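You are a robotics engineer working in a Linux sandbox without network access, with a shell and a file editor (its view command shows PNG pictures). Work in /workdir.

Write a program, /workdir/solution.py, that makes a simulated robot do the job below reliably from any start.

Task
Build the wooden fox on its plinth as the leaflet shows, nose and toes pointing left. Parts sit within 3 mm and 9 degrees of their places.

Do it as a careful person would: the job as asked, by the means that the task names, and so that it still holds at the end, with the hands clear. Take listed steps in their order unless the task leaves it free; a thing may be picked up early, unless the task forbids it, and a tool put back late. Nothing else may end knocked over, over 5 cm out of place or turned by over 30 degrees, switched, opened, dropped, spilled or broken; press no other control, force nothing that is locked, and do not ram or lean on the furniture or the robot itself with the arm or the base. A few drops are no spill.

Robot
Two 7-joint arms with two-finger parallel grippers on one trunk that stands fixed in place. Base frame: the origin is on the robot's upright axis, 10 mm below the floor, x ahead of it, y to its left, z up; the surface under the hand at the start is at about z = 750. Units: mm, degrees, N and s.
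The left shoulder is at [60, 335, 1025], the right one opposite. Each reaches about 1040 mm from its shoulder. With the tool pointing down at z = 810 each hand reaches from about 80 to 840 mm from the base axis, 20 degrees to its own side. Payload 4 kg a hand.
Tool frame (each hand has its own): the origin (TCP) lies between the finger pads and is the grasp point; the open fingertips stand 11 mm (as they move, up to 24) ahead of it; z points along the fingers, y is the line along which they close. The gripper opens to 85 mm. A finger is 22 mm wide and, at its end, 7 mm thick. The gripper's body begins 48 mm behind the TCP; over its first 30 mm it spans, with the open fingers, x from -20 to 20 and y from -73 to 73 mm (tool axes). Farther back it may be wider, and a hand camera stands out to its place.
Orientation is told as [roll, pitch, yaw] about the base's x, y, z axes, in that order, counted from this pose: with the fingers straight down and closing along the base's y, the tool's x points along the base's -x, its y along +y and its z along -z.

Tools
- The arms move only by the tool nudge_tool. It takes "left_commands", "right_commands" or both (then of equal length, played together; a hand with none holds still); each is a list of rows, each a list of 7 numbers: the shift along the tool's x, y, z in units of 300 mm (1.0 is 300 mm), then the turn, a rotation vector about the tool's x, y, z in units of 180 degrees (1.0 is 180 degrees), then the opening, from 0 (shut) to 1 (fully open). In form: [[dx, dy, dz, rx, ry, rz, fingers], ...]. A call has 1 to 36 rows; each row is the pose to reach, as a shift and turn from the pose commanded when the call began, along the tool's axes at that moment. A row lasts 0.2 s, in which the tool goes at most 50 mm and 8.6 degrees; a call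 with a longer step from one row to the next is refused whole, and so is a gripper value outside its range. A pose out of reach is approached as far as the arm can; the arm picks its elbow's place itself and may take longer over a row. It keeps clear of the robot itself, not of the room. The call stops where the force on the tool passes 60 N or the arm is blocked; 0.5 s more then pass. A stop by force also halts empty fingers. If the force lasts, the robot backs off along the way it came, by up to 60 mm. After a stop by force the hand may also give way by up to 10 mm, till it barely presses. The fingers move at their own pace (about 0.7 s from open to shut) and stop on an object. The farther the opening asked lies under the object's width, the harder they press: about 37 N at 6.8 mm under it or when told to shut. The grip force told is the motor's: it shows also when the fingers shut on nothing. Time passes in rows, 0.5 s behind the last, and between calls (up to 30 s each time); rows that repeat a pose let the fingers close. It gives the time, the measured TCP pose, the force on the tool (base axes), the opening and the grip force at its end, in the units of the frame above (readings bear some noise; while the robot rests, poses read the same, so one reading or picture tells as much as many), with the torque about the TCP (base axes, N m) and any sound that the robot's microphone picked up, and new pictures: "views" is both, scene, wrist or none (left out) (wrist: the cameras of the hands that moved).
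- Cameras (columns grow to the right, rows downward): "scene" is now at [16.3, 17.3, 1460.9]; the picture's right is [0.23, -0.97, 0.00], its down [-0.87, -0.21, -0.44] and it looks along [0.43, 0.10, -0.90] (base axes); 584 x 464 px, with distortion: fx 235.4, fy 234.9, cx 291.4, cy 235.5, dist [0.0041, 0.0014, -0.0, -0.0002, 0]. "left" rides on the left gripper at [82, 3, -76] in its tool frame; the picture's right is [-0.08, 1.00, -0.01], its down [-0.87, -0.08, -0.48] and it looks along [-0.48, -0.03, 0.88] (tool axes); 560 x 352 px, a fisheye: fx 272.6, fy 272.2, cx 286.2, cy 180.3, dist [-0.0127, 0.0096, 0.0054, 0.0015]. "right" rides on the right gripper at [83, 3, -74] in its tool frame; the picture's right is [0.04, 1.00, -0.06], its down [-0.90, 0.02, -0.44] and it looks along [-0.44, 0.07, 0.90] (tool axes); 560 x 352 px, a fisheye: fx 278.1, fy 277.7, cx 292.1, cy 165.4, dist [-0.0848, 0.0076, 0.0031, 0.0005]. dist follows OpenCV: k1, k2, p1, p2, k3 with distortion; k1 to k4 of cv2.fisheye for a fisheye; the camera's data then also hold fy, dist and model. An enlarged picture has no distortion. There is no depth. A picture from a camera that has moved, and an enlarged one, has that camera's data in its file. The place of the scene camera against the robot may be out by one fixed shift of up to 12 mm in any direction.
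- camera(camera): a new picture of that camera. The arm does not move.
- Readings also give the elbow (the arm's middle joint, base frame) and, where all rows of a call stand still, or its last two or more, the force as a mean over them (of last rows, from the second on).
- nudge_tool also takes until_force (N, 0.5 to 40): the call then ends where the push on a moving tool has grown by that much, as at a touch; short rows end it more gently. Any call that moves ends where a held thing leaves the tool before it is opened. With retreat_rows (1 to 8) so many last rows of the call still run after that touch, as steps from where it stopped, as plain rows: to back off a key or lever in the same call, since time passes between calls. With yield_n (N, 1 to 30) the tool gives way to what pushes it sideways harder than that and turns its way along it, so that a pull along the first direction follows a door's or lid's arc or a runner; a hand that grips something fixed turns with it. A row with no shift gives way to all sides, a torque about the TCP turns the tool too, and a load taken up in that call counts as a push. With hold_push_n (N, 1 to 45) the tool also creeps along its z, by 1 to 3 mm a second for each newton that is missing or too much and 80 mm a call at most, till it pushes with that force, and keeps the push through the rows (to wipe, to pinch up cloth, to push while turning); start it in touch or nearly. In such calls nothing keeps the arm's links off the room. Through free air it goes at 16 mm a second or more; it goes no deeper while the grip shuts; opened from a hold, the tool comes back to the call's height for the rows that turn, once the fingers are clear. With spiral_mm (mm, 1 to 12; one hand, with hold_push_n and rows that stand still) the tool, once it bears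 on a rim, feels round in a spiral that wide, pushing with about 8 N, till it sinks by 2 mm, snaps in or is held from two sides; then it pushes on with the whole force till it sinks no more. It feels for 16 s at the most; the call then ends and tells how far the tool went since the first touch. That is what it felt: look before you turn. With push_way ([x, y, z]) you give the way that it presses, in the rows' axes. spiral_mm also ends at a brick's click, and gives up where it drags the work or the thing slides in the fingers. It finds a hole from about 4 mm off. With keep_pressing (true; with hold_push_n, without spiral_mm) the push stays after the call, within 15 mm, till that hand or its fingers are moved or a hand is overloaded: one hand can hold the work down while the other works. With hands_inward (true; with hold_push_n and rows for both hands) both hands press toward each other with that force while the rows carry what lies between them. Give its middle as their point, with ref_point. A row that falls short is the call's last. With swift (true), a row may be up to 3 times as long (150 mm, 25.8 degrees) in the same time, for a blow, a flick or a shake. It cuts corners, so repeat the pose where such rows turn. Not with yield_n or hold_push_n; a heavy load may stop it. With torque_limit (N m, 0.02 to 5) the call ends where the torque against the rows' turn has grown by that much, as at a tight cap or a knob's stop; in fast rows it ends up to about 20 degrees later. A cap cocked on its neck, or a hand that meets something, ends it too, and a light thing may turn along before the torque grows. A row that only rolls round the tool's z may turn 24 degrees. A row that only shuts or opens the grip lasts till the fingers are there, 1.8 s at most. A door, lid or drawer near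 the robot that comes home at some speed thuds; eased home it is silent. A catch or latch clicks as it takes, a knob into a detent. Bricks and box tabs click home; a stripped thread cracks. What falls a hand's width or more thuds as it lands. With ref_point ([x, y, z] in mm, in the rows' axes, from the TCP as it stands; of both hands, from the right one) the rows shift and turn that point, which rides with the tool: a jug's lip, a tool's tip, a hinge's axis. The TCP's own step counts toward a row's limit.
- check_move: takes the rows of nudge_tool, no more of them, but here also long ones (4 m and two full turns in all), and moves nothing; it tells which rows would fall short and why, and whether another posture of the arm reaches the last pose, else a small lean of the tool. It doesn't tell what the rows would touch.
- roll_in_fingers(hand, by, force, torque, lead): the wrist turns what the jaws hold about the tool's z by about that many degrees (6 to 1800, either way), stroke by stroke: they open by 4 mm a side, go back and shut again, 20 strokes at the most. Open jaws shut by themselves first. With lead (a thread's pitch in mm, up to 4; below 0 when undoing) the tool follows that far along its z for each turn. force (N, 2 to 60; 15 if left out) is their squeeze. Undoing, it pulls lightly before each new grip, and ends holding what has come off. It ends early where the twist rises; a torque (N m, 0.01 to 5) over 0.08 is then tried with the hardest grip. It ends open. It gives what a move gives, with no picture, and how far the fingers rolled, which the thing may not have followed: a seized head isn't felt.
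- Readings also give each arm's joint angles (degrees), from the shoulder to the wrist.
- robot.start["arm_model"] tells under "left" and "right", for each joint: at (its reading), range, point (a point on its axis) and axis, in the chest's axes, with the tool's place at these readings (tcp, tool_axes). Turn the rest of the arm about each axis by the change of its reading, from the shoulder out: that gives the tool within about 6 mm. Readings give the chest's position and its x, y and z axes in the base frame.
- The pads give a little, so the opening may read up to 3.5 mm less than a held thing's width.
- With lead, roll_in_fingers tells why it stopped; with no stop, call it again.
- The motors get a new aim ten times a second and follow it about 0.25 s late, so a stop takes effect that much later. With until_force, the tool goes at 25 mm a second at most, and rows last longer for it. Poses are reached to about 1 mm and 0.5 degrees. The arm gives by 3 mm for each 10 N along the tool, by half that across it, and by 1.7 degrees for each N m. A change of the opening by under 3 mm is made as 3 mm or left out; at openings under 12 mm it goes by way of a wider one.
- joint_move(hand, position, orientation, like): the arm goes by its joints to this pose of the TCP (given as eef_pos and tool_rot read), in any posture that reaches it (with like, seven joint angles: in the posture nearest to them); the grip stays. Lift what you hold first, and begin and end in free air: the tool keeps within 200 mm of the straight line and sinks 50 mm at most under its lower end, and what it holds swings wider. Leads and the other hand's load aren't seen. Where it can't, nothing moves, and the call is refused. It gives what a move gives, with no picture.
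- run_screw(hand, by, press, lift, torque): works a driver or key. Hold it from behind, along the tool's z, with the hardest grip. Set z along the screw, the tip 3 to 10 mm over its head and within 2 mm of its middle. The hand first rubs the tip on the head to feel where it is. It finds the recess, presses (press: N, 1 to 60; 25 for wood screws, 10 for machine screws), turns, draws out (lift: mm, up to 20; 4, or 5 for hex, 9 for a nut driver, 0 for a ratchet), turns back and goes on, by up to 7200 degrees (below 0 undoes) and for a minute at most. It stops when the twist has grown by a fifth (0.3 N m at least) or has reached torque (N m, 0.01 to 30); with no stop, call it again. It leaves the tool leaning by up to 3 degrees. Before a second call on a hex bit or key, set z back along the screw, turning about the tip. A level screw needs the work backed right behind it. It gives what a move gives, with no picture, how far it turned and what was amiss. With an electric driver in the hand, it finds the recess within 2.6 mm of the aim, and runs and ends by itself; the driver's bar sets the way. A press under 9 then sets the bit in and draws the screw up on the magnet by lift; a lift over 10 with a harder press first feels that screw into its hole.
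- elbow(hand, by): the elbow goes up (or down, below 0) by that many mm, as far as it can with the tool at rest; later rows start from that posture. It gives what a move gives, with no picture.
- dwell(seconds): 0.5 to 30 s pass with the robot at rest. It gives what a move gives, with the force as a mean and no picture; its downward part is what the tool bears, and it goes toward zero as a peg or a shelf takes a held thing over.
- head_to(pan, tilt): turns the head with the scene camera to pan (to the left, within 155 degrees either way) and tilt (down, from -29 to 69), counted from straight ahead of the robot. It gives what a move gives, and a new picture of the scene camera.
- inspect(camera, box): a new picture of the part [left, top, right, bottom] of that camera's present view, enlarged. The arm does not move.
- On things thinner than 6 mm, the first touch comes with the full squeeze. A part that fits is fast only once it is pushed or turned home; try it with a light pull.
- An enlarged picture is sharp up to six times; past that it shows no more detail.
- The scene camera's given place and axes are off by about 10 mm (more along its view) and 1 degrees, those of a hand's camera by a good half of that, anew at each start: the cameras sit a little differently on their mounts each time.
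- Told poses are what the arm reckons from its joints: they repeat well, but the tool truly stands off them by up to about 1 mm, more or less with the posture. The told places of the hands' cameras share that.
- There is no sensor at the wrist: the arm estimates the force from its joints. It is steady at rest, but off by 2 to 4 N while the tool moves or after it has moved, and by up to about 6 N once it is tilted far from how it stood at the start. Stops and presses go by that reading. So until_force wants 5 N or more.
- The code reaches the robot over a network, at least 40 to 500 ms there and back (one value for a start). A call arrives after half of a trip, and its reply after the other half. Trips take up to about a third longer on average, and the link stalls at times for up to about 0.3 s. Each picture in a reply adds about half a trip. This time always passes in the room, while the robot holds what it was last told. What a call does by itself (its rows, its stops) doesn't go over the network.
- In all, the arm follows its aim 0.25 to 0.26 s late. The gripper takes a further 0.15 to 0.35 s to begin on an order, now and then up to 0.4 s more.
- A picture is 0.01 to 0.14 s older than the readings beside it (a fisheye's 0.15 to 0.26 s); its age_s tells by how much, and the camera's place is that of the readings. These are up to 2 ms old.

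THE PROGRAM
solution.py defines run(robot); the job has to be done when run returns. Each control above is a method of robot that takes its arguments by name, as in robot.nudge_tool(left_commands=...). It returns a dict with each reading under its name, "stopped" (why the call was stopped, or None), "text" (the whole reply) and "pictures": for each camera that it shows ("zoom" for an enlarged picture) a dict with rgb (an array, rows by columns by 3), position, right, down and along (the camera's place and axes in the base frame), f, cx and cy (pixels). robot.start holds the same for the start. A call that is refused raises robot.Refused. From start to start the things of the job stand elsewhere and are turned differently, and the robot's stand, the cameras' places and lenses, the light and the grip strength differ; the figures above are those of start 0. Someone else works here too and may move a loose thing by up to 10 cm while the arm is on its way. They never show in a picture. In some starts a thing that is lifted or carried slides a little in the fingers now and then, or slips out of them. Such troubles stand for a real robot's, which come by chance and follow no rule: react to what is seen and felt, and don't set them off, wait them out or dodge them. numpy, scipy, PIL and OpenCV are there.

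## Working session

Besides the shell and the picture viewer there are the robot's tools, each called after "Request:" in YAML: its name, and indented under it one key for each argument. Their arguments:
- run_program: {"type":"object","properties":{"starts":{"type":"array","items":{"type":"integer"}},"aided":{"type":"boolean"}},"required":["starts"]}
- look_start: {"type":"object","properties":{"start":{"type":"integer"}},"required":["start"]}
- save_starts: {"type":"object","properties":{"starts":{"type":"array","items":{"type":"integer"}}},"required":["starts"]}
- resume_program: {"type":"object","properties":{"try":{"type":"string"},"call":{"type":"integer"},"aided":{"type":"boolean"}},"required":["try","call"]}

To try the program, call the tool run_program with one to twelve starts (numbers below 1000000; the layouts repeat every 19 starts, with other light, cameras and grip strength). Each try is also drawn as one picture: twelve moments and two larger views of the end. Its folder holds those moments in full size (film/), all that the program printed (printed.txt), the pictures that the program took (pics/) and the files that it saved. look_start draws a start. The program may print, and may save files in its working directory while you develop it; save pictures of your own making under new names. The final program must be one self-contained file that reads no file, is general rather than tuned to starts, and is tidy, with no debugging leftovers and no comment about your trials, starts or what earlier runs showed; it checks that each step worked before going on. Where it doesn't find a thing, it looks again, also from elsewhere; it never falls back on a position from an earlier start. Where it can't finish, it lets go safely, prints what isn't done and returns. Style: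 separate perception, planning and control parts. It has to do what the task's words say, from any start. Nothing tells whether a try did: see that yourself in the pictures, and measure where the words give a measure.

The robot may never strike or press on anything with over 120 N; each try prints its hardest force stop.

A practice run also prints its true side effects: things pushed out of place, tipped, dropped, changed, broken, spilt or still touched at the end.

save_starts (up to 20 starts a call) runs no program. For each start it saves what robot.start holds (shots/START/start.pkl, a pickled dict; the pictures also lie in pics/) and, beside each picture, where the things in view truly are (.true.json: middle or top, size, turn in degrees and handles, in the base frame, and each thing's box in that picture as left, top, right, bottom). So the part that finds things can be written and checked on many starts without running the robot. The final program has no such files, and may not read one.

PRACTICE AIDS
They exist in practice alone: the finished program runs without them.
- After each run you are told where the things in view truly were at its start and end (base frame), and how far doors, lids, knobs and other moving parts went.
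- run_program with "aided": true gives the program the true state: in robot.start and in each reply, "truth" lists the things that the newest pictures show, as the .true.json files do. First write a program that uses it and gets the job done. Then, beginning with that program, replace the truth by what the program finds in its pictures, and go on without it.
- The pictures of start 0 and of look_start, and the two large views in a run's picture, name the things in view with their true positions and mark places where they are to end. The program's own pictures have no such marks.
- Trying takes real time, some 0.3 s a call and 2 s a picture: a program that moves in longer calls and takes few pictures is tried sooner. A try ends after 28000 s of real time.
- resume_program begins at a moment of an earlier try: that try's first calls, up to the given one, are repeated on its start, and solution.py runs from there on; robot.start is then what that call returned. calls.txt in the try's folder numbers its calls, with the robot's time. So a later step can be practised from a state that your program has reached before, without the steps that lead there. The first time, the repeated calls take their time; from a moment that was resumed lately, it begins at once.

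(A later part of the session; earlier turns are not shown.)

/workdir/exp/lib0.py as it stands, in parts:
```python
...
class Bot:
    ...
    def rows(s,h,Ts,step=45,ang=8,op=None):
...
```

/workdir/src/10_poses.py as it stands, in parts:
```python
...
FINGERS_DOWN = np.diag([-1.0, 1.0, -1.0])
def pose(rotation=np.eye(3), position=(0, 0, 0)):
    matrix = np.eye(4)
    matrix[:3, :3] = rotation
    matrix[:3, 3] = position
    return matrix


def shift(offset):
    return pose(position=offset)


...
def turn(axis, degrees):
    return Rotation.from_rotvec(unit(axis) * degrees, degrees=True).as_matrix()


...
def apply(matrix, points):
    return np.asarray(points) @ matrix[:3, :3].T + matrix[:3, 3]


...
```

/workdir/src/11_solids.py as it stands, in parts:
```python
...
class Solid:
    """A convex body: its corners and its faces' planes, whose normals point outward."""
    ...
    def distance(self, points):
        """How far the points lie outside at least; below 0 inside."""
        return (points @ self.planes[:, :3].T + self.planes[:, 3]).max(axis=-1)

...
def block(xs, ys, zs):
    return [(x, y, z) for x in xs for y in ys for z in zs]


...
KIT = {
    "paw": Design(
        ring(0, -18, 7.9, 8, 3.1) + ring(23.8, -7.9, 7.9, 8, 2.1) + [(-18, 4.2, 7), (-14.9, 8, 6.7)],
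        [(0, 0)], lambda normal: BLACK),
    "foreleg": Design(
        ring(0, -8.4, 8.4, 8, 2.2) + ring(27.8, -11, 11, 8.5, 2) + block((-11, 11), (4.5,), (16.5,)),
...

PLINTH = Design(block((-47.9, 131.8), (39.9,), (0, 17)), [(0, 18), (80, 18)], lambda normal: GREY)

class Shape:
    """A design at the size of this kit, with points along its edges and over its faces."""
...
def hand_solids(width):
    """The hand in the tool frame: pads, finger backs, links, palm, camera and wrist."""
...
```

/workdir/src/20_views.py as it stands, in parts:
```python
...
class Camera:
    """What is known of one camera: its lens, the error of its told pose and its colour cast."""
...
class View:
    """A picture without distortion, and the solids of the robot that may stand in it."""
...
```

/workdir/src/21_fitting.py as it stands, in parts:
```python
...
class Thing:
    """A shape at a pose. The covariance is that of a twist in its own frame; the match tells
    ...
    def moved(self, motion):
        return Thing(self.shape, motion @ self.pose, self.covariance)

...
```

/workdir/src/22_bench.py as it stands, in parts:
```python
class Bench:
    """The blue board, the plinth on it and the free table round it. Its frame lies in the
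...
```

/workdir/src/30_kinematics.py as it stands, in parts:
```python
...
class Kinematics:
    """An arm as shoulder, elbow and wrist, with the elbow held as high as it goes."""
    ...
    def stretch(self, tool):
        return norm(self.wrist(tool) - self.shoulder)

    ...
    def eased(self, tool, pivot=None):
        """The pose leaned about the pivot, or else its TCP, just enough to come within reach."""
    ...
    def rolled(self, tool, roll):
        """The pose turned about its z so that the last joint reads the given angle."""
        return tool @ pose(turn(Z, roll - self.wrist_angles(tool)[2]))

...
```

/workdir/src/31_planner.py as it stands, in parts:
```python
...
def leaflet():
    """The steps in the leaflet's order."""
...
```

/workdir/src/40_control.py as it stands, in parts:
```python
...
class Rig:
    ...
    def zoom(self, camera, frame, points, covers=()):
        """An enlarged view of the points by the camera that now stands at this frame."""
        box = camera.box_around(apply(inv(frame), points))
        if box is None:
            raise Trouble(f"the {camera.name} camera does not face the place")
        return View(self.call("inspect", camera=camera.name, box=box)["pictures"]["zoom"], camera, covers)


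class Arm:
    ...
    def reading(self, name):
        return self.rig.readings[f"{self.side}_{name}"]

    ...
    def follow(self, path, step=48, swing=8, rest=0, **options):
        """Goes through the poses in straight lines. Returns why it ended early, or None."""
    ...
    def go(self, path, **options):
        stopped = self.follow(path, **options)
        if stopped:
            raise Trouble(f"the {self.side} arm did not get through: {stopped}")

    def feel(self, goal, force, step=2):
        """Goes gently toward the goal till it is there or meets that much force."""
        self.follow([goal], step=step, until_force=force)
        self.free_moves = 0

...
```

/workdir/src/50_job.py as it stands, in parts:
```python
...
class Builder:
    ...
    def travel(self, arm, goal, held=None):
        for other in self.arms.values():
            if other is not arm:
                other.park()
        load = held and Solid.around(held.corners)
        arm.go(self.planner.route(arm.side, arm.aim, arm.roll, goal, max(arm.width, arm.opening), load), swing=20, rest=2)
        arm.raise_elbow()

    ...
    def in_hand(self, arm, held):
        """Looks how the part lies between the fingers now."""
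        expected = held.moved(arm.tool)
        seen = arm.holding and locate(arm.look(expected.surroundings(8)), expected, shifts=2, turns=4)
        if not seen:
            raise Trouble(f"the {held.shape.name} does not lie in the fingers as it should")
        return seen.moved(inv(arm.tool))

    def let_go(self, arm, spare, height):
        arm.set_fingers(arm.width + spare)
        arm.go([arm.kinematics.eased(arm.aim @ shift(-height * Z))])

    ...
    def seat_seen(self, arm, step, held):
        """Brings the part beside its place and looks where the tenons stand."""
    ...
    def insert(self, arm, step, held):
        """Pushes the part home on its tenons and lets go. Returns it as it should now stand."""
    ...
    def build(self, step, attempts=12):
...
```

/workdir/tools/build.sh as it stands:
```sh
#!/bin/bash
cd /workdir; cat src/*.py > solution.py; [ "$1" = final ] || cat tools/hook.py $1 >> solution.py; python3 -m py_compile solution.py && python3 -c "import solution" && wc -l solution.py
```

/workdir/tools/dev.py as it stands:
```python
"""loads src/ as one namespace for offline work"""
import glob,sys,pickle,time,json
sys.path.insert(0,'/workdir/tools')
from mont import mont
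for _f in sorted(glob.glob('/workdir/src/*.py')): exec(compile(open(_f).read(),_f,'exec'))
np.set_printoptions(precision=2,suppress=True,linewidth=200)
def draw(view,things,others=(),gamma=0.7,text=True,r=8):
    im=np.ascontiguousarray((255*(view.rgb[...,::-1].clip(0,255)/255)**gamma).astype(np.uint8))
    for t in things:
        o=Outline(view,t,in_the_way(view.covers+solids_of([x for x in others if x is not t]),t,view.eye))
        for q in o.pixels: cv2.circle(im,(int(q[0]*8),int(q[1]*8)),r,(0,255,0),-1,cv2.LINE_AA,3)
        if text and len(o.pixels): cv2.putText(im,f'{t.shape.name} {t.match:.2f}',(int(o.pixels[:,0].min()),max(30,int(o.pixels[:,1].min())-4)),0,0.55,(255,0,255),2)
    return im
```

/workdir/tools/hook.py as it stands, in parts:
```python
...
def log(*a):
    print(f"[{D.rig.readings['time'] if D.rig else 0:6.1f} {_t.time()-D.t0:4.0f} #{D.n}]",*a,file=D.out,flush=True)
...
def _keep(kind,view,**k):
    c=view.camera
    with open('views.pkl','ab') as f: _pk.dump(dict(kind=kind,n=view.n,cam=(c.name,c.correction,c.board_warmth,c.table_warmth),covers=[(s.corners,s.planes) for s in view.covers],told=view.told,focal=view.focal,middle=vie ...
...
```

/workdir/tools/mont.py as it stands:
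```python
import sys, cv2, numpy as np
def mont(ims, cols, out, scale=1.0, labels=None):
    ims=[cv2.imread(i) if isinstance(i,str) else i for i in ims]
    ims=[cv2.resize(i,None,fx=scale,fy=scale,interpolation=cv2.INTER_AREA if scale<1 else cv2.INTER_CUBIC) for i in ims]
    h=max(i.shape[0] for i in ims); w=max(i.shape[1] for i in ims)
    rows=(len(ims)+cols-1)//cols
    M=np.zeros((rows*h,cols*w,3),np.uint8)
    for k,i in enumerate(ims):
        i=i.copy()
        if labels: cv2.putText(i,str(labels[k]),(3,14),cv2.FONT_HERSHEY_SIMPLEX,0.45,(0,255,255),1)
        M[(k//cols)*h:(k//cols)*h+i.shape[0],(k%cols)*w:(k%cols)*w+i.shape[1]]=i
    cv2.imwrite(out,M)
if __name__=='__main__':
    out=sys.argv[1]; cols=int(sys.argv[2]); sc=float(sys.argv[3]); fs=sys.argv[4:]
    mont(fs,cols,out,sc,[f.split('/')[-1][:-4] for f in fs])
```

```bash
cd /workdir/runs/012_start6 && cut -c1-260 out.txt | grep -v "parts scene" | head -150; python3 ../../tools/mont.py /workdir/tmp/a.png 6 0.5 $(ls o*.jpg | sed -n '20,43p')
```

```text
[   5.4    5 #6] plinth scene plinth@[570.1 -21.2 729.8] yaw -87.7 tilt 1.6 m0.67 s1.00
[   9.5    7 #8] plinth left plinth@[586.1 -11.  750.7] yaw -87.1 tilt 0.8 m0.79 s1.00
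[  12.8   10 #10] plinth left plinth@[583.1 -19.6 749.6] yaw -87.5 tilt 0.2 m0.91 s0.95
[  16.1   12 #12] plinth left plinth@[585.7 -14.8 748.6] yaw -87.5 tilt 0.2 m0.88 s1.00
[  19.5   14 #14] plinth left plinth@[585.2 -15.  748.5] yaw -87.4 tilt 0.0 m0.91 s1.00
[  26.0   19 #16]    stopped: stopped in row 17 (left hand): the force on the tool changed by as much as was asked; the commanded pose now lies on the row's line, as far along as t
[  26.0   19 #16]   feel short [ 0.24  0.27 21.52] F [0.0, 0.2, 0.0] q [ 55.  68.  54.  55. -50.  76. -86.]
[  27.0   20 #17] cal plinth@[585.3 -14.8 744.9] yaw -87.4 tilt 0.0 m0.00 s0.00 0.9944 [np.float64(761.7878184939764)] [array([ 0.53, -2.43,  1.64,  1.16, -0.42, -0.09]), array([-3.25, -0.37,  6.25,  0.68,  0.  ,  0.16])]
[  34.1   24 #20] plinth right plinth@[590.9 -24.2 741.5] yaw -87.2 tilt 0.4 m0.78 s1.00
[  34.1   24 #20] cal plinth@[585.3 -14.9 744.9] yaw -87.4 tilt 0.0 m0.00 s0.00 0.994 [np.float64(761.7878184939764)] [array([ 0.72, -2.44,  1.92,  1.16, -0.42, -0.13]), array([-3.29, -0.38,  6.32,  0.68,  0.01,  0.12]), array([ 4.44, -7.42, -7.3 , -0.16,  0.2
[  37.3   27 #22] plinth right plinth@[585.1 -14.4 744.1] yaw -87.2 tilt 0.5 m0.83 s1.00
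[  37.3   27 #22] cal plinth@[585.5 -14.7 744.9] yaw -87.3 tilt 0.0 m0.00 s0.00 0.996 [np.float64(761.7878184939764)] [array([ 0.72, -2.44,  0.52,  1.16, -0.43, -0.15]), array([-3.3 , -0.34,  5.9 ,  0.68,  0.02,  0.11]), array([ 6.4 , -6.71, -7.94, -0.11, -0.1
[  40.7   30 #24] plinth right plinth@[584.7 -14.7 744.5] yaw -87.3 tilt 0.4 m0.78 s1.00
[  40.7   30 #24] cal plinth@[585.3 -14.8 744.9] yaw -87.3 tilt 0.0 m0.00 s0.00 0.9948 [np.float64(761.7878184939764)] [array([ 0.95, -2.42,  1.39,  1.16, -0.44, -0.19]), array([-3.35, -0.37,  6.16,  0.68,  0.03,  0.07]), array([ 6.12, -6.38, -7.76,  0.  , -0.
[  44.2   32 #26] plinth right plinth@[585.1 -15.  744.9] yaw -87.2 tilt 0.2 m0.79 s1.00
[  44.2   33 #26] cal plinth@[585.3 -14.8 744.9] yaw -87.3 tilt 0.0 m0.00 s0.00 0.9948 [np.float64(761.7878184939764)] [array([ 1.12, -2.4 ,  1.3 ,  1.15, -0.45, -0.23]), array([-3.39, -0.37,  6.14,  0.68,  0.05,  0.03]), array([ 6.24, -6.21, -7.74,  0.03, -0.
[  51.0   37 #28]    stopped: stopped in row 16 (right hand): the force on the tool changed by as much as was asked; the commanded pose now lies on the row's line, as far along as 
[  51.0   37 #28]   feel short [-0.05  0.39 25.2 ] F [1.2, -0.8, 3.8] q [ 46.  57.  39.  73. -37.  61. -84.]
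[  52.0   39 #29] cal plinth@[585.3 -14.8 745. ] yaw -87.3 tilt 0.0 m0.00 s0.00 0.9948 [np.float64(761.7878184939764), np.float64(761.9393792168333)] [array([ 1.12, -2.41,  1.26,  1.16, -0.45, -0.23]), array([-3.39, -0.36,  6.14,  0.68,  0.05,  0.03]), array([
[  67.8   48 #33]    stopped: stopped in row 18 (left hand): the force on the tool changed by as much as was asked; the commanded pose now lies on the row's line, as far along as t
[  67.8   48 #33]   feel short [-1.06  0.15 22.14] F [0.6, 1.1, 1.0] q [ 52.  56.  22.  73. -23.  55.  31.]
[  69.5   50 #34] BOARD left 742.0635271783258
[  83.6   57 #38]    stopped: stopped in row 17 (right hand): the force on the tool changed by as much as was asked; the commanded pose now lies on the row's line, as far along as 
[  83.6   57 #38]   feel short [ 0.24 -0.15 22.14] F [0.4, -0.1, 3.3] q [ 38.  48.  12.  89. -13.  43.  21.]
[  84.6   58 #39] BOARD right 742.0757086101354
[  84.6   58 #39] STEP paw (0, 18)
[  88.2   75 #50] SURVEY 17 ['back', 'chest', 'ear', 'ear', 'foreleg', 'foreleg', 'haunch', 'head', 'neck', 'paw', 'paw', 'paw', 'paw', 'tail', 'thigh', 'thigh', 'tip']
[  88.2   75 #50]  plan ('left', 'paw@[415.  313.2 735.8] yaw -68.9 tilt 1.2 m0.78 s1.00', array([ 7.,  0., 36.,  0., 20.,  0.]), np.float64(15.9), 30, None)
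[ 106.4   80 #53]  parts left foreleg@[371.6 317.8 741.4] yaw -75.0 tilt 0.2 m0.96 s1.00; paw@[411.5 313.7 741.8] yaw -68.8 tilt 0.2 m0.90 s1.00
[ 106.4   80 #53]  plan ('left', 'paw@[411.5 313.7 741.8] yaw -68.8 tilt 0.2 m0.90 s1.00', array([ 3.,  0., 36.,  0., 10.,  0.]), np.float64(15.9), 25, None)
[ 109.9   82 #55]   locate paw@[411.5 313.9 741.5] yaw -68.8 tilt 0.2 m0.87 s1.00 miss [-0.1   0.04 -0.32  0.02  0.04 -0.05]
[ 114.9   84 #57]   feel short [ 0.53 -0.22 -0.22] F [0.4, 0.9, 1.0] q [  28.   37.   25.  120.  -12.   30. -108.]
[ 116.3   85 #58]   fingers 7.9 16.1 28.8 F [0.5, 1.0, 1.2]
[ 118.2   87 #59]    stopped: stopped in row 7 (left hand): the held thing left the tool; the commanded pose is now the measured one
[ 118.2   87 #59]   FOLLOW left stopped in row 7 (left hand): the held thing left the tool;  [469.7 199.8 842. ] [  41.   37.   27.  101.   -9.   52. -116.]
[ 118.2   87 #59] TROUBLE the left arm did not get through: stopped in row 7 (left hand): the held thing left the tool; the commanded pose is now the measured one
[ 118.2   88 #59]  plan ('left', 'paw@[424.7  14.4 742.1] yaw -121.2 tilt 1.4 m0.77 s1.00', array([-1.,  0., 35.,  0.,  0.,  0.]), np.float64(15.9), 21, None)
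[ 122.0   90 #61]  parts left paw@[423.8  15.4 743.5] yaw -120.4 tilt 0.2 m0.83 s1.00; paw@[391.8  25.7 743.6] yaw 77.9 tilt 0.1 m0.80 s1.00
[ 122.0   91 #61]  plan ('left', 'paw@[423.8  15.4 743.5] yaw -120.4 tilt 0.2 m0.83 s1.00', array([-6.,  0., 35.,  0.,  0.,  0.]), np.float64(15.9), 21, None)
[ 125.2   93 #63]   locate paw@[423.9  15.4 742.7] yaw -120.5 tilt 0.2 m0.90 s1.00 miss [-0.04  0.06 -0.87  0.01  0.08 -0.06]
[ 130.2   95 #65]   feel short [ 0.21 -0.09 -0.37] F [2.1, -0.5, 1.8] q [ 45.  43.   9.  99. -10.  39. -91.]
[ 131.6   96 #66]   fingers 7.9 16.1 25.2 F [1.9, -0.6, 1.8]
[ 134.7  100 #68]   locate plinth@[585.1 -14.4 744.8] yaw -87.2 tilt 0.1 m0.94 s0.35 miss [-0.38 -0.14 -0.16 -0.02  0.09  0.02]
[ 134.7  100 #69]   locate paw@[604.1 -51.3 806.6] yaw -87.4 tilt 0.2 m0.75 s1.00 miss [-0.02  0.03 -0.54  0.09  0.32  0.03]
[ 138.8  104 #71]   feel short [ 0.48 -0.12  3.44] F [-0.9, 2.6, 5.4] q [  39.   59.   18.   59.  -18.   65. -114.]
[ 140.5  106 #72]   fingers 23.1 22.9 0.0 F [0.5, 1.6, 0.8]
[ 141.3  107 #74]   locate paw@[603.4 -14.5 761.8] yaw -87.3 tilt 0.1 m0.79 s0.91 miss [ 0.86 -0.12 -0.28 -0.04 -0.31  0.09]
[ 141.3  107 #74]  BUILT paw [ 0.54  0.26 -0.03  0.05 -0.14 -0.03]
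[ 141.3  107 #74] STEP paw (0, -18)
[ 141.3  107 #74]  plan ('left', 'paw@[391.8  25.7 743.6] yaw 77.9 tilt 0.1 m0.80 s1.00', array([ -1.,   0.,  35.,   0.,   0., 180.]), np.float64(15.9), 30, None)
[ 145.2  109 #76]  parts left paw@[391.2  25.1 740.9] yaw 78.1 tilt 0.1 m0.89 s1.00
[ 145.2  110 #76]  plan ('left', 'paw@[391.2  25.1 740.9] yaw 78.1 tilt 0.1 m0.89 s1.00', array([ -1.,   0.,  35.,   0.,   0., 180.]), np.float64(15.9), 25, None)
[ 148.4  111 #78]   locate paw@[391.2  25.1 741.1] yaw 78.1 tilt 0.0 m0.88 s1.00 miss [ 0.05  0.08  0.23 -0.01 -0.08  0.04]
[ 153.3  113 #80]   feel short [-0.24 -0.94 -0.25] F [0.5, -0.1, 1.7] q [  52.   41.   14.  106.  -16.   35. -107.]
[ 155.3  116 #81]   fingers 7.9 16.1 25.1 F [0.4, -0.1, 1.8]
[ 159.9  121 #83]   locate plinth@[585.1 -14.6 744.9] yaw -87.2 tilt 0.1 m0.93 s0.29 miss [-0.22 -0.13 -0.08 -0.05 -0.1   0.09]
[ 159.9  122 #84]   locate paw@[566.3  18.9 807.1] yaw -87.1 tilt 0.3 m0.79 s1.00 miss [-0.32 -0.01  0.36 -0.08 -0.23  0.17]
[ 164.1  126 #86]    stopped: stopped in row 8 (left hand): the force on the tool changed by as much as was asked; the commanded pose now lies on the row's line, as far along as th
[ 164.1  126 #86]   feel short [ 0.17 -0.24  8.37] F [0.8, 1.7, 0.4] q [ 14.  64. -49.  64.  46.  70.  27.]
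[ 165.8  128 #88]    stopped: stopped in row 1 (left hand): the held thing left the tool; the commanded pose is now the measured one
[ 165.8  128 #88]   FOLLOW left stopped in row 1 (left hand): the held thing left the tool;  [566.8 -13.7 817. ] [ 14.  63. -49.  64.  45.  72.  27.]
[ 165.8  128 #88] TROUBLE the left arm did not get through: stopped in row 1 (left hand): the held thing left the tool; the commanded pose is now the measured one
[ 165.8  128 #88]  plan ('right', 'paw@[ 415.6 -208.2  744.8] yaw 99.1 tilt 0.1 m0.75 s1.00', array([12.,  0., 36.,  0., 20.,  0.]), np.float64(15.9), 30, None)
[ 174.6  133 #91]  parts right paw@[ 415.8 -209.2  741.5] yaw 97.5 tilt 0.5 m0.82 s1.00
[ 174.6  133 #91]  plan ('right', 'paw@[ 415.8 -209.2  741.5] yaw 97.5 tilt 0.5 m0.82 s1.00', array([ -9.,   0.,  36.,   0., -20.,   0.]), np.float64(15.9), 30, None)
[ 177.9  135 #93]   locate paw@[ 415.6 -209.3  741.6] yaw 97.4 tilt 0.3 m0.89 s1.00 miss [-0.06  0.21  0.13 -0.04  0.15 -0.13]
[ 182.4  136 #95]   feel short [-0.   -0.12  0.55] F [-0.6, 1.1, 1.8] q [ 26.  41.  36. 122. -64.  49. -25.]
[ 184.5  139 #96]   fingers 7.9 16.1 25.0 F [-0.7, 1.2, 1.9]
[ 189.0  144 #98]   locate plinth@[585.9 -14.7 747.2] yaw -87.1 tilt 0.4 m0.70 s0.30 miss [-0.05  0.68  2.28  0.36 -0.26  0.14]
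[ 189.0  145 #99]   locate paw@[569.6 -60.9 807.4] yaw -87.7 tilt 0.4 m0.64 s1.00 miss [-0.19 -0.24 -0.48  0.05  0.11 -0.1 ]
[ 191.1  146 #100]   FOLLOW right the arm fell short [567.6  -6.1 818.9] [47. 62. 17. 51.  2. 80. 55.]
[ 191.1  146 #100] TROUBLE the right arm did not get through: the arm fell short
[ 195.4  151 #101]   FOLLOW right the arm fell short [ 417.6 -220.1  796.8] [ 26.  39.  37. 121. -60.  51. -28.]
[ 195.4  151 #101] TROUBLE the right arm did not get through: the arm fell short
[ 197.8  172 #112] SURVEY 16 ['back', 'chest', 'ear', 'ear', 'foreleg', 'foreleg', 'haunch', 'head', 'neck', 'paw', 'paw', 'paw', 'tail', 'thigh', 'thigh', 'tip']
[ 197.8  173 #112]  plan ('left', 'paw@[549.1  -6.1 792.3] yaw 88.6 tilt 147.9 m0.72 s1.00', array([  -5.,   14.,   -1., -110.,  109.,   32.]), np.float64(25.9), 40, array([471.,  19., 753.,  86., -31., -31.]))
[ 212.1  177 #114]  parts left paw@[567.4 -15.7 761.7] yaw -87.7 tilt 0.1 m0.79 s0.88
[ 212.1  178 #114]  plan ('right', 'paw@[567.4 -15.7 761.7] yaw -87.7 tilt 0.1 m0.79 s0.88', array([-1.,  0., 35.,  0.,  0.,  0.]), np.float64(15.9), 25, None)
[ 221.1  184 #116]    sound ['heard: thud']
[ 221.1  185 #117]  parts right paw@[567.3 -15.8 761.8] yaw -87.3 tilt 0.1 m0.80 s0.91
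[ 221.1  185 #117]  plan ('right', 'paw@[567.3 -15.8 761.8] yaw -87.3 tilt 0.1 m0.80 s0.91', array([-1.,  0., 35.,  0.,  0.,  0.]), np.float64(15.9), 25, None)
[ 224.3  188 #119]   locate paw@[567.1 -15.8 761.6] yaw -87.6 tilt 0.1 m0.74 s0.81 miss [-0.03 -0.11 -0.18  0.01  0.   -0.32]
[ 229.5  190 #121]   feel short [-0.09 -0.16 -0.32] F [1.2, -0.5, 0.9] q [36. 53.  9. 71. -8. 57. 66.]
[ 231.4  193 #122]   fingers 7.9 16.1 25.4 F [1.3, -0.2, 1.2]
[ 233.7  196 #124]   locate plinth@[584.6 -14.7 745.3] yaw -87.0 tilt 0.3 m0.93 s0.26 miss [-0.11 -0.68  0.35  0.28 -0.    0.23]
[ 233.7  197 #125]   locate paw@[569.2 -57.5 806.3] yaw -87.4 tilt 0.5 m0.74 s1.00 miss [ 0.   -0.14 -0.25 -0.01  0.22 -0.23]
[ 237.8  201 #127]    stopped: stopped in row 8 (right hand): the force on the tool changed by as much as was asked; the commanded pose now lies on the row's line, as far along as t
[ 237.8  201 #127]   feel short [-0.08  0.08  7.82] F [0.7, 0.3, 1.6] q [36. 52.  9. 71. -8. 57. 67.]
[ 241.0  204 #130]   locate plinth@[584.6 -14.6 745.2] yaw -87.0 tilt 0.3 m0.93 s0.27 miss [-0.29 -0.69  0.2   0.28 -0.02  0.26]
[ 241.0  205 #131]   locate paw@[569.6 -57.6 806.4] yaw -87.3 tilt 0.2 m0.65 s1.00 miss [-0.05 -0.17 -0.05 -0.02 -0.01 -0.05]
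[ 245.4  210 #133]    stopped: stopped in row 9 (right hand): the force on the tool changed by as much as was asked; the commanded pose now lies on the row's line, as far along as t
[ 245.4  210 #133]   feel short [-0.42 -0.05  7.91] F [1.6, -0.3, 1.1] q [36. 52.  9. 71. -8. 57. 67.]
[ 248.5  214 #136]   locate plinth@[584.4 -14.7 745.1] yaw -87.0 tilt 0.3 m0.93 s0.27 miss [-0.17 -0.81  0.18  0.26 -0.    0.25]
[ 248.5  215 #137]   locate paw@[569.2 -57.8 805.9] yaw -87.2 tilt 0.1 m0.73 s1.00 miss [ 0.12  0.01  0.04 -0.02  0.06 -0.06]
[ 252.6  219 #139]   feel short [-0.09  0.12  2.36] F [-1.3, 0.6, 3.7] q [36. 53.  9. 70. -8. 57. 66.]
[ 254.0  220 #140]   fingers 23.1 22.9 0.1 F [0.2, 1.0, 0.6]
[ 255.0  222 #142]   locate paw@[566.8 -15.7 761.6] yaw -87.0 tilt 0.1 m0.68 s1.00 miss [ 0.12  0.37  0.27  0.07  0.31 -0.07]
[ 255.0  222 #142]  BUILT paw [ 0.02 -0.62 -0.25  0.02  0.1   0.24]
[ 255.0  222 #142] STEP paw (80, 18)
[ 255.0  222 #142]  plan ('right', 'paw@[ 767.  -563.5  744.9] yaw -130.9 tilt 97.4 m0.62 s0.90', array([   0.,  -18.,    9.,   71., -116.,   97.]), np.float64(37.7), 52, array([465.,   2., 753., -90.,   0.,   0.]))
[ 262.2  226 #144]  parts right 
[ 262.2  226 #144]  plan ('left', 'paw@[429.3 264.2 757.6] yaw 124.0 tilt 109.8 m0.56 s0.98', array([ -2.,  22.,  15., -57.,  65.,  68.]), np.float64(26.4), 40, array([ 430., -217.,  747.,   12.,   -6.,  -40.]))
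[ 270.2  231 #147]  parts left neck@[421.  228.  742.8] yaw -159.3 tilt 0.1 m0.87 s1.00; paw@[435.3 281.2 749.5] yaw -122.9 tilt 89.7 m0.92 s1.00
[ 270.2  231 #147]  plan ('left', 'paw@[435.3 281.2 749.5] yaw -122.9 tilt 89.7 m0.92 s1.00', array([ -19.,   -0.,   12.,  109.,    1., -143.]), np.float64(16.2), 25, array([453.,  20., 753.,  31.,  86., -31.]))
[ 275.3  235 #149]  parts left neck@[421.1 227.8 742.7] yaw -159.4 tilt 0.0 m0.89 s1.00; paw@[435.4 281.4 749.1] yaw -178.9 tilt 90.0 m0.89 s1.00
[ 275.3  235 #149]  plan ('left', 'paw@[435.4 281.4 749.1] yaw -178.9 tilt 90.0 m0.89 s1.00', array([ -19.,   -0.,   12.,  110.,    0., -143.]), np.float64(15.9), 25, array([453.,  20., 753.,  31.,  86., -31.]))
[ 279.1  238 #151]   locate paw@[435.2 281.3 749.4] yaw 171.5 tilt 90.1 m0.91 s1.00 miss [-0.27 -0.22 -0.02  0.01  0.04 -0.03]
[ 284.1  240 #153]   feel short [ 0.29  0.34 -0.48] F [0.0, -0.9, -0.4] q [ -8.  49. -38. 107.  46.  55.   2.]
[ 285.5  241 #154]   fingers 7.9 16.1 30.8 F [0.0, -0.7, -0.5]
[ 292.4  249 #156]   feel short [ 0.38  0.5  -0.02] F [0.9, 0.7, -0.2] q [ 21.  62. -37.  72.  32.  73. -20.]
[ 293.6  250 #157]   fingers 30.1 30.4 0.0 F [0.7, 0.5, 0.1]
[ 294.6  250 #158]  plan ('left', 'paw@[453.4  20.8 751.4] yaw 147.9 tilt 90.4 m0.00 s0.00', array([ -17.,   -0.,   11.,  128.,    0., -127.]), np.float64(15.9), 30, array([ 426., -216.,  748.,   30.,   11., -137.]))
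[ 297.3  252 #160]  parts left paw@[453.7  20.7 748.9] yaw -103.9 tilt 89.9 m0.90 s1.00
[ 297.3  253 #160]  plan ('left', 'paw@[453.7  20.7 748.9] yaw -103.9 tilt 89.9 m0.90 s1.00', array([ -17.,   -0.,   11.,  127.,    0., -127.]), np.float64(16.0), 30, array([470.,  73., 748., -13.,  22.,  59.]))
[ 300.2  254 #162]   locate paw@[453.6  20.7 749.1] yaw -108.0 tilt 89.9 m0.90 s1.00 miss [-0.23 -0.1  -0.06 -0.03  0.03  0.01]
[ 305.4  256 #164]   feel short [0.13 0.54 0.19] F [2.0, 0.7, 0.2] q [ 17.  53. -36.  92.  38.  48. -29.]
[ 307.3  259 #165]   fingers 8.0 16.1 30.8 F [2.0, 0.7, 0.3]
[ 315.0  269 #167]    stopped: stopped in row 13 (left hand): the force on the tool changed by as much as was asked; the commanded pose now lies on the row's line, as far along as t
[ 315.0  269 #167]   feel short [ 0.66 -0.17  7.57] F [-0.4, 3.8, -1.0] q [  72.   72.   17.   75.   37.   79. -143.]
[ 316.4  271 #168]   fingers 30.1 30.4 0.0 F [-0.2, 3.4, -0.4]
[ 317.4  273 #169]  plan ('left', 'paw@[470.5  72.4 754.1] yaw 59.7 tilt 24.2 m0.00 s0.00', array([-1.,  0., 35.,  0.,  0.,  0.]), np.float64(15.9), 30, None)
[ 323.2  276 #170]    sound ['heard: thud, thud']
[ 323.2  277 #171]  parts left paw@[470.5  72.5 741.5] yaw 61.1 tilt 0.3 m0.86 s1.00
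[ 323.2  277 #171]  plan ('right', 'paw@[470.5  72.5 741.5] yaw 61.1 tilt 0.3 m0.86 s1.00', array([-1.,  0., 35.,  0.,  0.,  0.]), np.float64(15.9), 30, None)
[ 331.4  282 #174]  parts right paw@[470.9  72.7 741.4] yaw 61.0 tilt 0.4 m0.80 s1.00
[ 331.4  283 #174]  plan ('right', 'paw@[470.9  72.7 741.4] yaw 61.0 tilt 0.4 m0.80 s1.00', array([-1.,  0., 35.,  0.,  0.,  0.]), np.float64(15.9), 30, None)
[ 334.4  285 #176]   locate paw@[470.7  72.8 741.4] yaw 60.9 tilt 0.3 m0.87 s1.00 miss [ 0.02  0.21 -0.04  0.03  0.08 -0.11]
[ 339.4  288 #178]   feel short [-1.22 -0.31 -0.28] F [1.1, -0.2, 1.5] q [  70.   60.   52.   80.  -50.   64. -130.]
[ 341.6  289 #179]   fingers 7.9 16.1 24.9 F [1.2, -0.2, 1.5]
[ 347.1  294 #181]   locate plinth@[584.5 -14.8 745.4] yaw -86.9 tilt 0.2 m0.95 s0.31 miss [-0.05 -0.77  0.48  0.12  0.16  0.32]
[ 347.1  295 #182]   locate paw@[ 609.1 -134.6  805.5] yaw -87.6 tilt 0.5 m0.75 s1.00 miss [-0.56  0.   -1.39  0.04 -0.21 -0.13]
[ 351.5  298 #184]   feel short [0.06 0.35 3.19] F [0.8, -0.9, 5.7] q [  5.  60. -41.  70.  39.  64.  45.]
[ 353.4  300 #185]   fingers 23.1 22.9 0.0 F [2.1, -0.2, 0.7]
[ 354.2  301 #187]   locate paw@[607.  -93.8 762.3] yaw -87.2 tilt 0.5 m0.58 s0.88 miss [ 0.79  0.4  -0.09 -0.15 -0.47 -0.29]
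[ 354.2  301 #187]  BUILT paw [ 0.33  0.08  0.4  -0.21 -0.47  0.03]
[ 354.2  301 #187] STEP paw (80, -18)
[ 357.6  317 #198] SURVEY 14 ['back', 'chest', 'ear', 'ear', 'foreleg', 'foreleg', 'haunch', 'head', 'neck', 'paw', 'tail', 'thigh', 'thigh', 'tip']
[ 357.6  317 #198]  plan ('right', 'paw@[ 632.3 -578.   735.8] yaw -149.3 tilt 0.1 m0.67 s1.00', array([-1.,  0., 35.,  0.,  0.,  0.]), np.float64(15.9), 30, None)
[ 370.0  320 #200]  parts right paw@[ 630.2 -578.4  732.5] yaw -148.6 tilt 0.4 m0.79 s1.00
[ 370.0  320 #200]  plan ('right', 'paw@[ 630.2 -578.4  732.5] yaw -148.6 tilt 0.4 m0.79 s1.00', array([-1.,  0., 35.,  0.,  0.,  0.]), np.float64(15.9), 30, None)
[ 372.9  322 #202]   locate paw@[ 630.2 -578.3  732.7] yaw -148.6 tilt 0.1 m0.84 s1.00 miss [ 0.05 -0.05  0.18  0.02  0.22 -0.05]
[ 377.6  325 #204]   feel short [ 0.18  0.43 -1.05] F [1.5, 1.4, 1.9] q [-34.  61. -25.  63.  25.  61.  40.]
[ 379.7  326 #205]   fingers 7.9 16.1 25.6 F [1.4, 1.0, 1.8]
[ 384.0  330 #207]   locate None miss None
[ 384.0  331 #208]   locate paw@[ 574.  -136.6  807.2] yaw -83.3 tilt 2.0 m0.59 s0.91 miss [-0.95  0.6   0.65  1.73 -0.51  3.9 ]
[ 388.1  334 #210]    stopped: stopped in row 8 (right hand): the force on the tool changed by as much as was asked; the commanded pose now lies on the row's line, as far along as t
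[ 388.1  334 #210]   feel short [0.3  0.01 9.1 ] F [1.1, 0.5, 1.2] q [  5.  56. -38.  76.  34.  61.  41.]
[ 391.2  338 #213]   locate None miss None
[ 391.2  338 #214]   locate paw@[ 569.7 -138.5  804.6] yaw -90.9 tilt 1.6 m0.74 s1.00 miss [ 0.68 -0.78 -0.95 -1.48  0.87 -4.1 ]
[ 395.4  342 #216]    stopped: stopped in row 8 (right hand): the force on the tool changed by as much as was asked; the commanded pose now lies on the row's line, as far along as t
```

View /workdir/tmp/a.png

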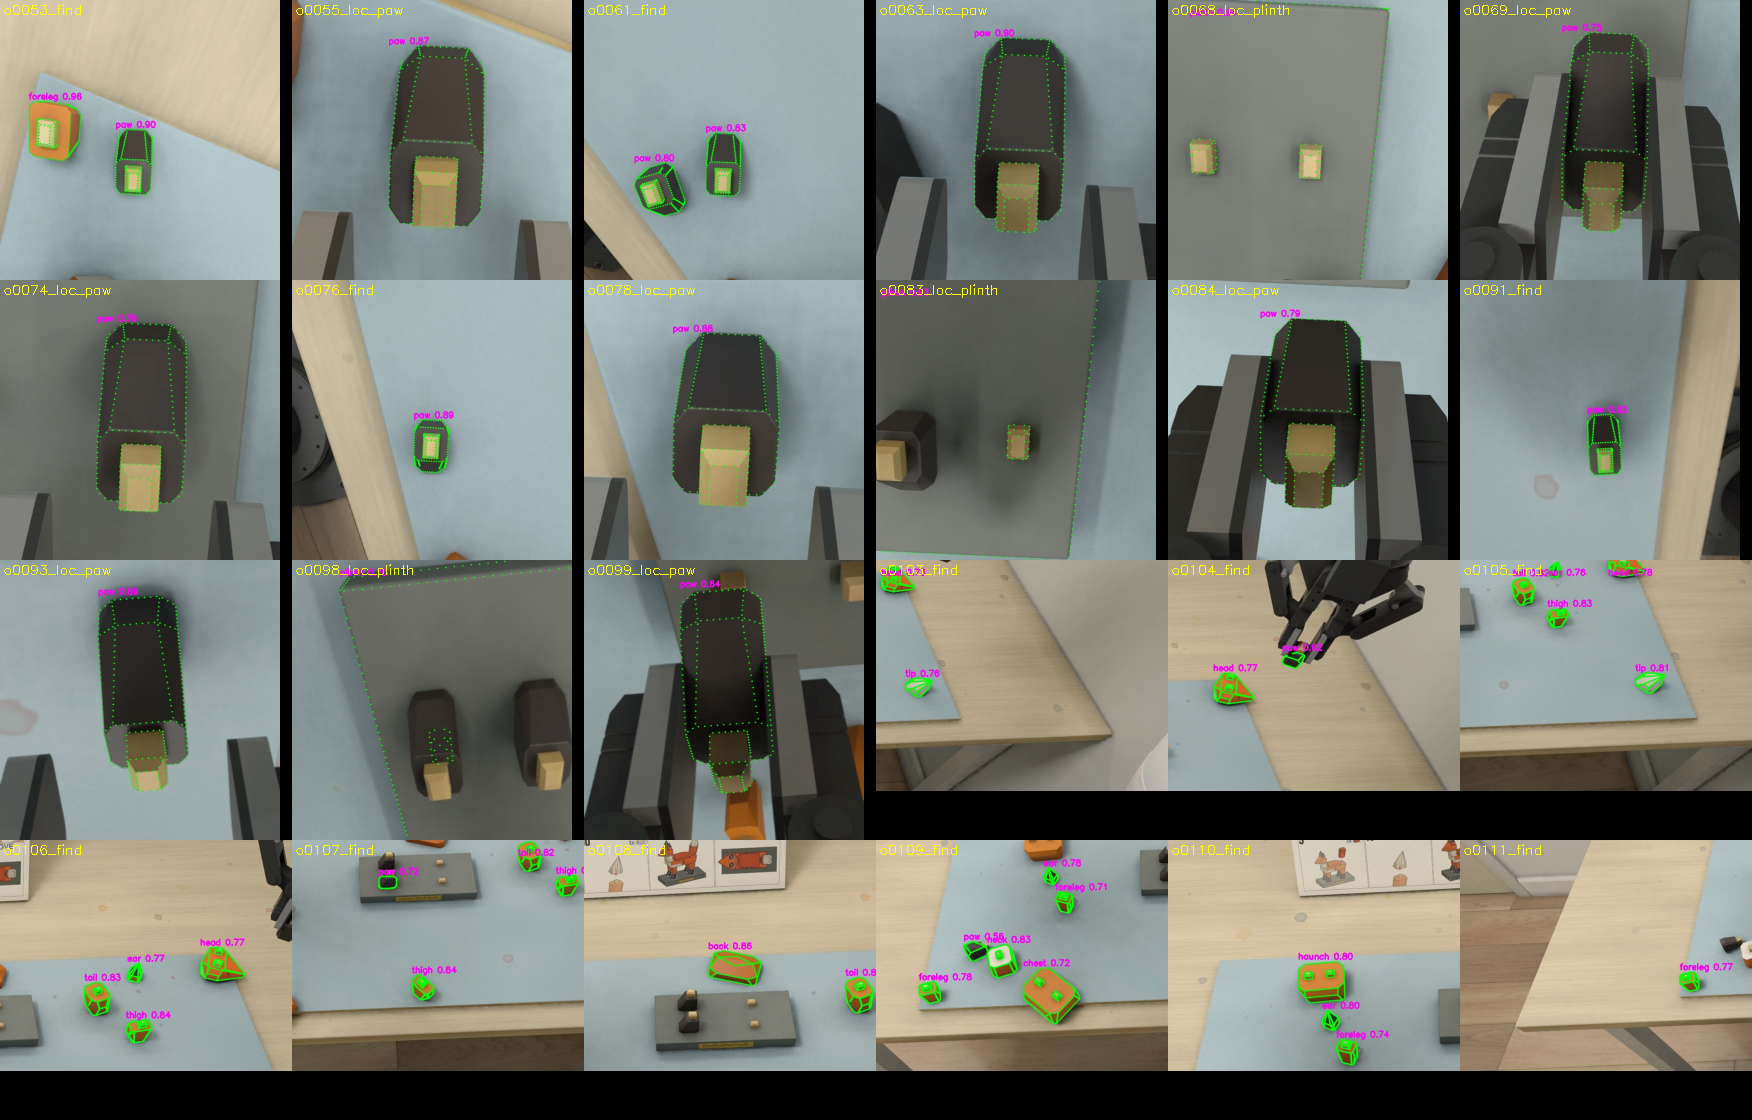

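```bash
cd /workdir/runs/012_start6 && ls film; sed -n '166,171p' calls.txt | cut -c1-200; cat > /workdir/tmp/k.py <<'E'
import sys; sys.path.insert(0,'/workdir/tools')
from dev import *
st=pickle.load(open('/workdir/shots/6/start.pkl','rb')); k=Kinematics(st,'right'); print(k.upper,k.fore,k.hand,k.span,st['arm_model']['right']['range'])
for q in (110,115,118,120,122,125): print(q,np.sqrt(k.upper**2+k.fore**2+2*k.upper*k.fore*np.cos(np.radians(q))))
print(k.stretch(pose(FINGERS_DOWN,[415,-209,777])))
E
python3 /workdir/tmp/k.py; python3 ../../tools/mont.py /workdir/tmp/a.png 3 1 $(ls film/*.png | sed -n '7,9p')
```

```text
00_0s.png
01_26s.png
02_51s.png
03_73s.png
04_96s.png
05_125s.png
06_175s.png
07_217s.png
08_279s.png
09_349s.png
10_435s.png
11_510s.png
166 311.8 s nudge_tool
167 315.0 s nudge_tool
168 316.4 s nudge_tool
169 317.4 s nudge_tool
170 323.2 s nudge_tool
171 323.3 s inspect
420.9203624071013 314.3973504242808 309.50032310162135 731.3177128313821 [[-175.0, 175.0], [-126.0, 126.0], [-175.0, 175.0], [2.0, 145.0], [-175.0, 175.0], [-117.0, 117.0], [-175.0, 175.0]]
110 430.6928387251133
115 405.17183560558345
118 389.5682691880603
120 379.0559309156274
122 368.46247094946955
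125 352.4340220533145
384.99592860083925
```

View /workdir/tmp/a.png

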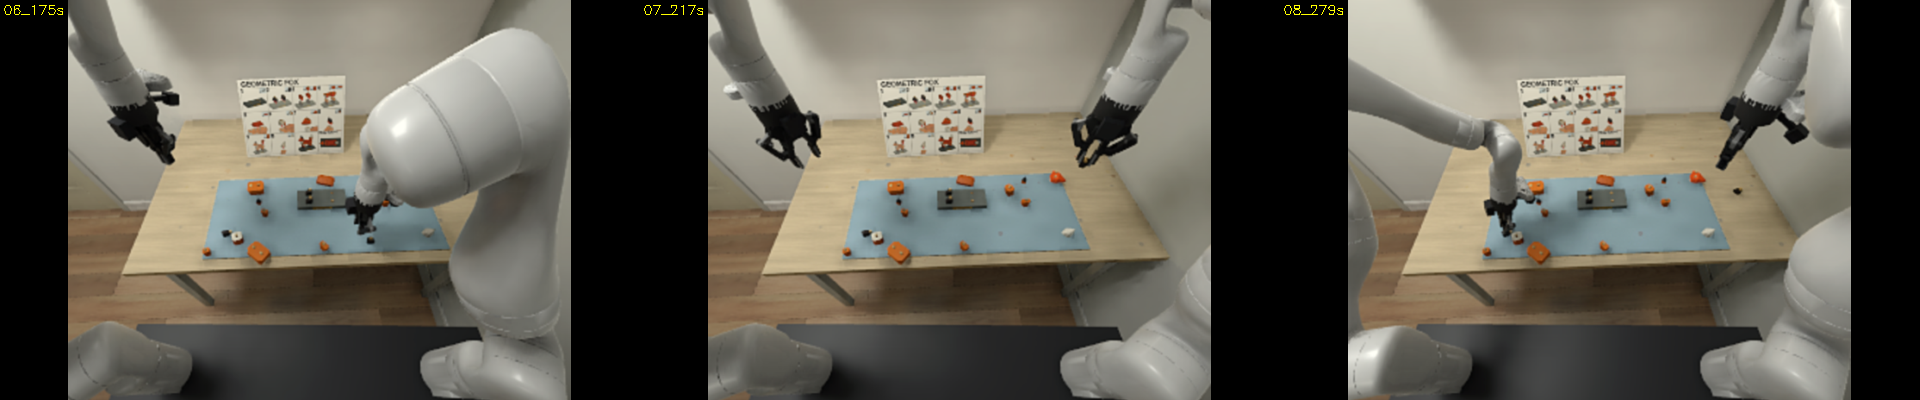

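```bash
cd /workdir && cat >> tools/dev.py <<'E'
def fk(st,side,q):
    m=st['arm_model'][side]; T=pose(np.array(st['chest axes']).T,st['chest position']); pts=[]
    for p,a,q0,qq in zip(m['point'],m['axis'],m['at'],q):
        pts.append(apply(T,p)); T=T@pose(turn(np.array(a),qq-q0),p)@shift(-np.array(p))
    return T@pose(np.array(m['tool_axes']).T,m['tcp']),np.array(pts)
_sh={}
def th(t):
    if not t: return None
    if t[:2] not in _sh: _sh[t[:2]]=Shape(t[0],KIT.get(t[0],PLINTH),t[1])
    return Thing(_sh[t[:2]],*t[2:])
def views(run):
    out={}
    with open(f'/workdir/runs/{run}/views.pkl','rb') as f:
        while True:
            try: d=pickle.load(f)
            except EOFError: break
            out.setdefault(d['n'],[]).append(d)
    return out
def mkview(d):
    c=Camera(d['cam'][0],None); c.correction,c.board_warmth,c.table_warmth=d['cam'][1:]; T=d['told']
    v=View(dict(rgb=cv2.imdecode(d['png'],1),f=d['focal'],cx=d['middle'][0]+.5,cy=d['middle'][1]+.5,right=T[:3,0],down=T[:3,1],along=T[:3,2],position=T[:3,3]),c,[Solid(*s) for s in d['covers']])
    return v
def mkbench(d):
    b=Bench.__new__(Bench); b.__dict__.update(d['bench']); b.plinth=th(b.plinth); return b
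def S(t): return f"{t.shape.name}@{t.pose[:3,3].round(1)} yaw {np.degrees(np.arctan2(t.pose[1,0],t.pose[0,0])):.1f} tilt {t.tilt:.1f} m{t.match:.2f} s{t.seen:.2f}" if t else 'None'
E
cat > tmp/k.py <<'E'
import sys; sys.path.insert(0,'/workdir/tools')
from dev import *
st=pickle.load(open('/workdir/shots/6/start.pkl','rb'))
T,p=fk(st,'left',[72,72,17,75,37,79,-143]); print(T,p)
t=Thing(Shape('thigh',KIT['thigh']),pose(turn(Z,45),[392,-57,742]))
L=apply(inv(T),t.corners); print(L.min(0),L.max(0)); print(apply(inv(T),[392,-57,778]))
print([s.distance(apply(inv(T)@t.pose,t.shape.skin)).min().round(1) for s in hand_solids(16)])
print([apply(T,s.corners)[:,2].min().round(1) for s in hand_solids(16)])
E
python3 tmp/k.py; grep -n "#1[0-9][0-9]\].*parts scene" runs/012_start6/out.txt | grep -o "#1[0-9]*\|thigh@[^]]*]" | tr '\n' ' '; ls runs/005_start6/pics | head -30
```

```text
[[  0.21   0.86   0.46 460.33]
 [  0.35  -0.5    0.79  61.89]
 [  0.91  -0.01  -0.41 774.37]
 [  0.     0.     0.     1.  ]] [[  59.83  330.01  896.5 ]
 [  64.97  331.64 1024.9 ]
 [ 132.87  143.34 1089.99]
 [ 189.1   -49.37 1153.21]
 [ 273.7  -138.96  985.01]
 [ 319.44 -183.21  900.33]
 [ 395.58  -50.66  832.11]]
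[ -89.46  -11.2  -139.72] [ -50.81   11.36 -102.77]
[ -52.45    0.54 -126.75]
[np.float64(86.5), np.float64(86.5), np.float64(86.5), np.float64(86.5), np.float64(34.3), np.float64(34.3), np.float64(10.8), np.float64(90.8), np.float64(9.0)]
[np.float64(756.2), np.float64(756.3), np.float64(759.3), np.float64(759.5), np.float64(768.1), np.float64(768.3), np.float64(769.1), np.float64(834.3), np.float64(785.2)]
#103 #104 #105 thigh@[ 568.  -288.   744.9] #106 thigh@[ 568.1 -287.9  744.8] #107 thigh@[396.7 -57.4 737.3] thigh@[ 568.  -288.   744.9] #108 #109 #110 #111 #112 #189 #190 #191 thigh@[ 568.  -288.   744.9] #192 thigh@[ 568.1 -287.9  744.9] #193 thigh@[ 568.  -288.   744.9] #194 #195 #196 #197 #198 000_left.json
000_left.png
000_right.json
000_right.png
000_scene.json
000_scene.png
006_zoom.json
006_zoom.png
007_left.json
007_left.png
010_zoom.json
010_zoom.png
012_zoom.json
012_zoom.png
014_zoom.json
014_zoom.png
017_zoom.json
017_zoom.png
019_zoom.json
019_zoom.png
021_zoom.json
021_zoom.png
027_zoom.json
027_zoom.png
028_left.json
028_left.png
029_right.json
029_right.png
030_scene.json
030_scene.png
```

```bash
cd /workdir && sed -i 's/PLINTH = Design(block((-47.9, 131.8), (39.9,), (0, 17))/PLINTH = Design(block((-47.9, 131.8), (39.9,), (0, 19.9))/' src/11_solids.py && cat > tmp/x2.py <<'E'
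def _ins(self, arm, step, held):
    seat = self.seat_seen(arm, step, held); held = self.in_hand(arm, held)
    tool = seat @ inv(held.pose); above = shift(13 * Z) @ tool
    arm.go([arm.kinematics.eased(shift((arm.tool[2, 3] - tool[2, 3]) * Z) @ tool), above])
    for off in ([0,0],[1,0],[0,1],[0,0]):
        arm.go([shift([*off,12])@tool],rest=2); rows=[]
        for h in (8,6,5,4,3,2,1,0,-1,-2,-4,0,3,6,12):
            arm.follow([shift([*off,h])@tool],rest=2); rows.append(np.r_[h,(arm.tool-tool)[:3,3],arm.reading('ft_force')])
        log('PROFILE',step.name,off,'\n',np.array(rows).T.round(1))
    arm.feel(shift(-6*Z)@tool,25)
    placed = held.moved(arm.tool); self.let_go(arm, 7, 45); return placed
Builder.insert=_ins
def _run(robot):
    b=Builder(robot)
    arm=b.arms['left']; k=arm.kinematics
    for roll in (-135,-45,45,135):
        T=k.rolled(pose(turn(X,-80)@FINGERS_DOWN,[450,-60,1000]),roll); b.travel(arm,T)
        v=b.rig.zoom(b.overview.camera,b.overview.frame,apply(T,block((-120,120),(-120,120),(-400,30))),arm.solids); _keep('hand',v,tool=arm.tool)
    L=leaflet()
    for step in (L[0],L[4]): b.build(step,3)
E
tools/build.sh tmp/x2.py
```

```text
1736 solution.py
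```

Request:
run_program:
  starts: [25]
  aided: true

```text
start 25: the program ran to its end; ended at 269 s after 153 calls; force stops 0; side effects: fox paw2 is still touched; picture: runs/013_start25/film.png
truly, at the start (base frame, mm): black paw middle [409.0, 319.0, 758.0], turned -69.0 degrees; black paw middle [426.0, 19.0, 758.0], turned -121.0 degrees; black paw middle [390.0, 21.0, 758.0], turned 78.0 degrees; black paw middle [416.0, -215.0, 758.0], turned 98.0 degrees; foreleg block middle [522.0, 147.0, 760.0], turned 75.0 degrees; foreleg block middle [371.0, 318.0, 760.0], turned -75.0 degrees; thigh block middle [568.0, -287.0, 760.0], turned -80.0 degrees; thigh block middle [391.0, -59.0, 760.0], turned 45.0 degrees; chest block middle [373.0, 154.0, 758.0], turned -128.0 degrees; haunch block middle [641.0, 196.0, 758.0], turned 97.0 degrees; back block middle [685.0, -76.0, 751.0], turned -105.0 degrees; neck block middle [422.0, 229.0, 758.0], turned -157.0 degrees; fox head middle [689.0, -438.0, 760.0], turned 71.0 degrees; fox ear middle [577.0, 177.0, 758.0], turned -22.0 degrees; fox ear middle [680.0, -305.0, 758.0], turned 163.0 degrees; tail block middle [620.0, -237.0, 766.0], turned 113.0 degrees
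truly, at the end (base frame, mm): black paw middle [604.0, -9.0, 778.0], turned -88.0 degrees; black paw middle [360.0, -31.0, 743.0], turned -121.0 degrees; black paw middle [386.0, 15.0, 785.0], turned 79.0 degrees; black paw middle [416.0, -215.0, 758.0], turned 98.0 degrees; foreleg block middle [522.0, 147.0, 760.0], turned 75.0 degrees; foreleg block middle [371.0, 318.0, 760.0], turned -75.0 degrees; thigh block middle [568.0, -287.0, 760.0], turned -80.0 degrees; thigh block middle [391.0, -59.0, 760.0], turned 45.0 degrees; chest block middle [373.0, 154.0, 758.0], turned -128.0 degrees; haunch block middle [641.0, 196.0, 758.0], turned 97.0 degrees; back block middle [685.0, -76.0, 751.0], turned -105.0 degrees; neck block middle [422.0, 229.0, 758.0], turned -157.0 degrees; fox head middle [689.0, -438.0, 760.0], turned 71.0 degrees; fox ear middle [577.0, 177.0, 758.0], turned -22.0 degrees; fox ear middle [681.0, -306.0, 758.0], turned 163.0 degrees; tail block middle [620.0, -237.0, 766.0], turned 113.0 degrees
paw: the left arm did not get through: the arm fell short
paw: the left arm did not get through: the arm fell short
paw: the left arm did not get through: the arm fell short
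Traceback (most recent call last):
  File "solution.py", line 1714, in run
    try: _run(robot)
         ~~~~^^^^^^^
  File "solution.py", line 1736, in _run
    for step in (L[0],L[4]): b.build(step,3)
                             ~~~~~~~^^^^^^^^
  File "solution.py", line 1659, in g
    r=f(*a,**k)
  File "solution.py", line 1639, in build
    raise Trouble(f"the {step.name} could not be built in")
<run_path>.Trouble: the paw could not be built in

built 0 t 268.5 wall 232
```

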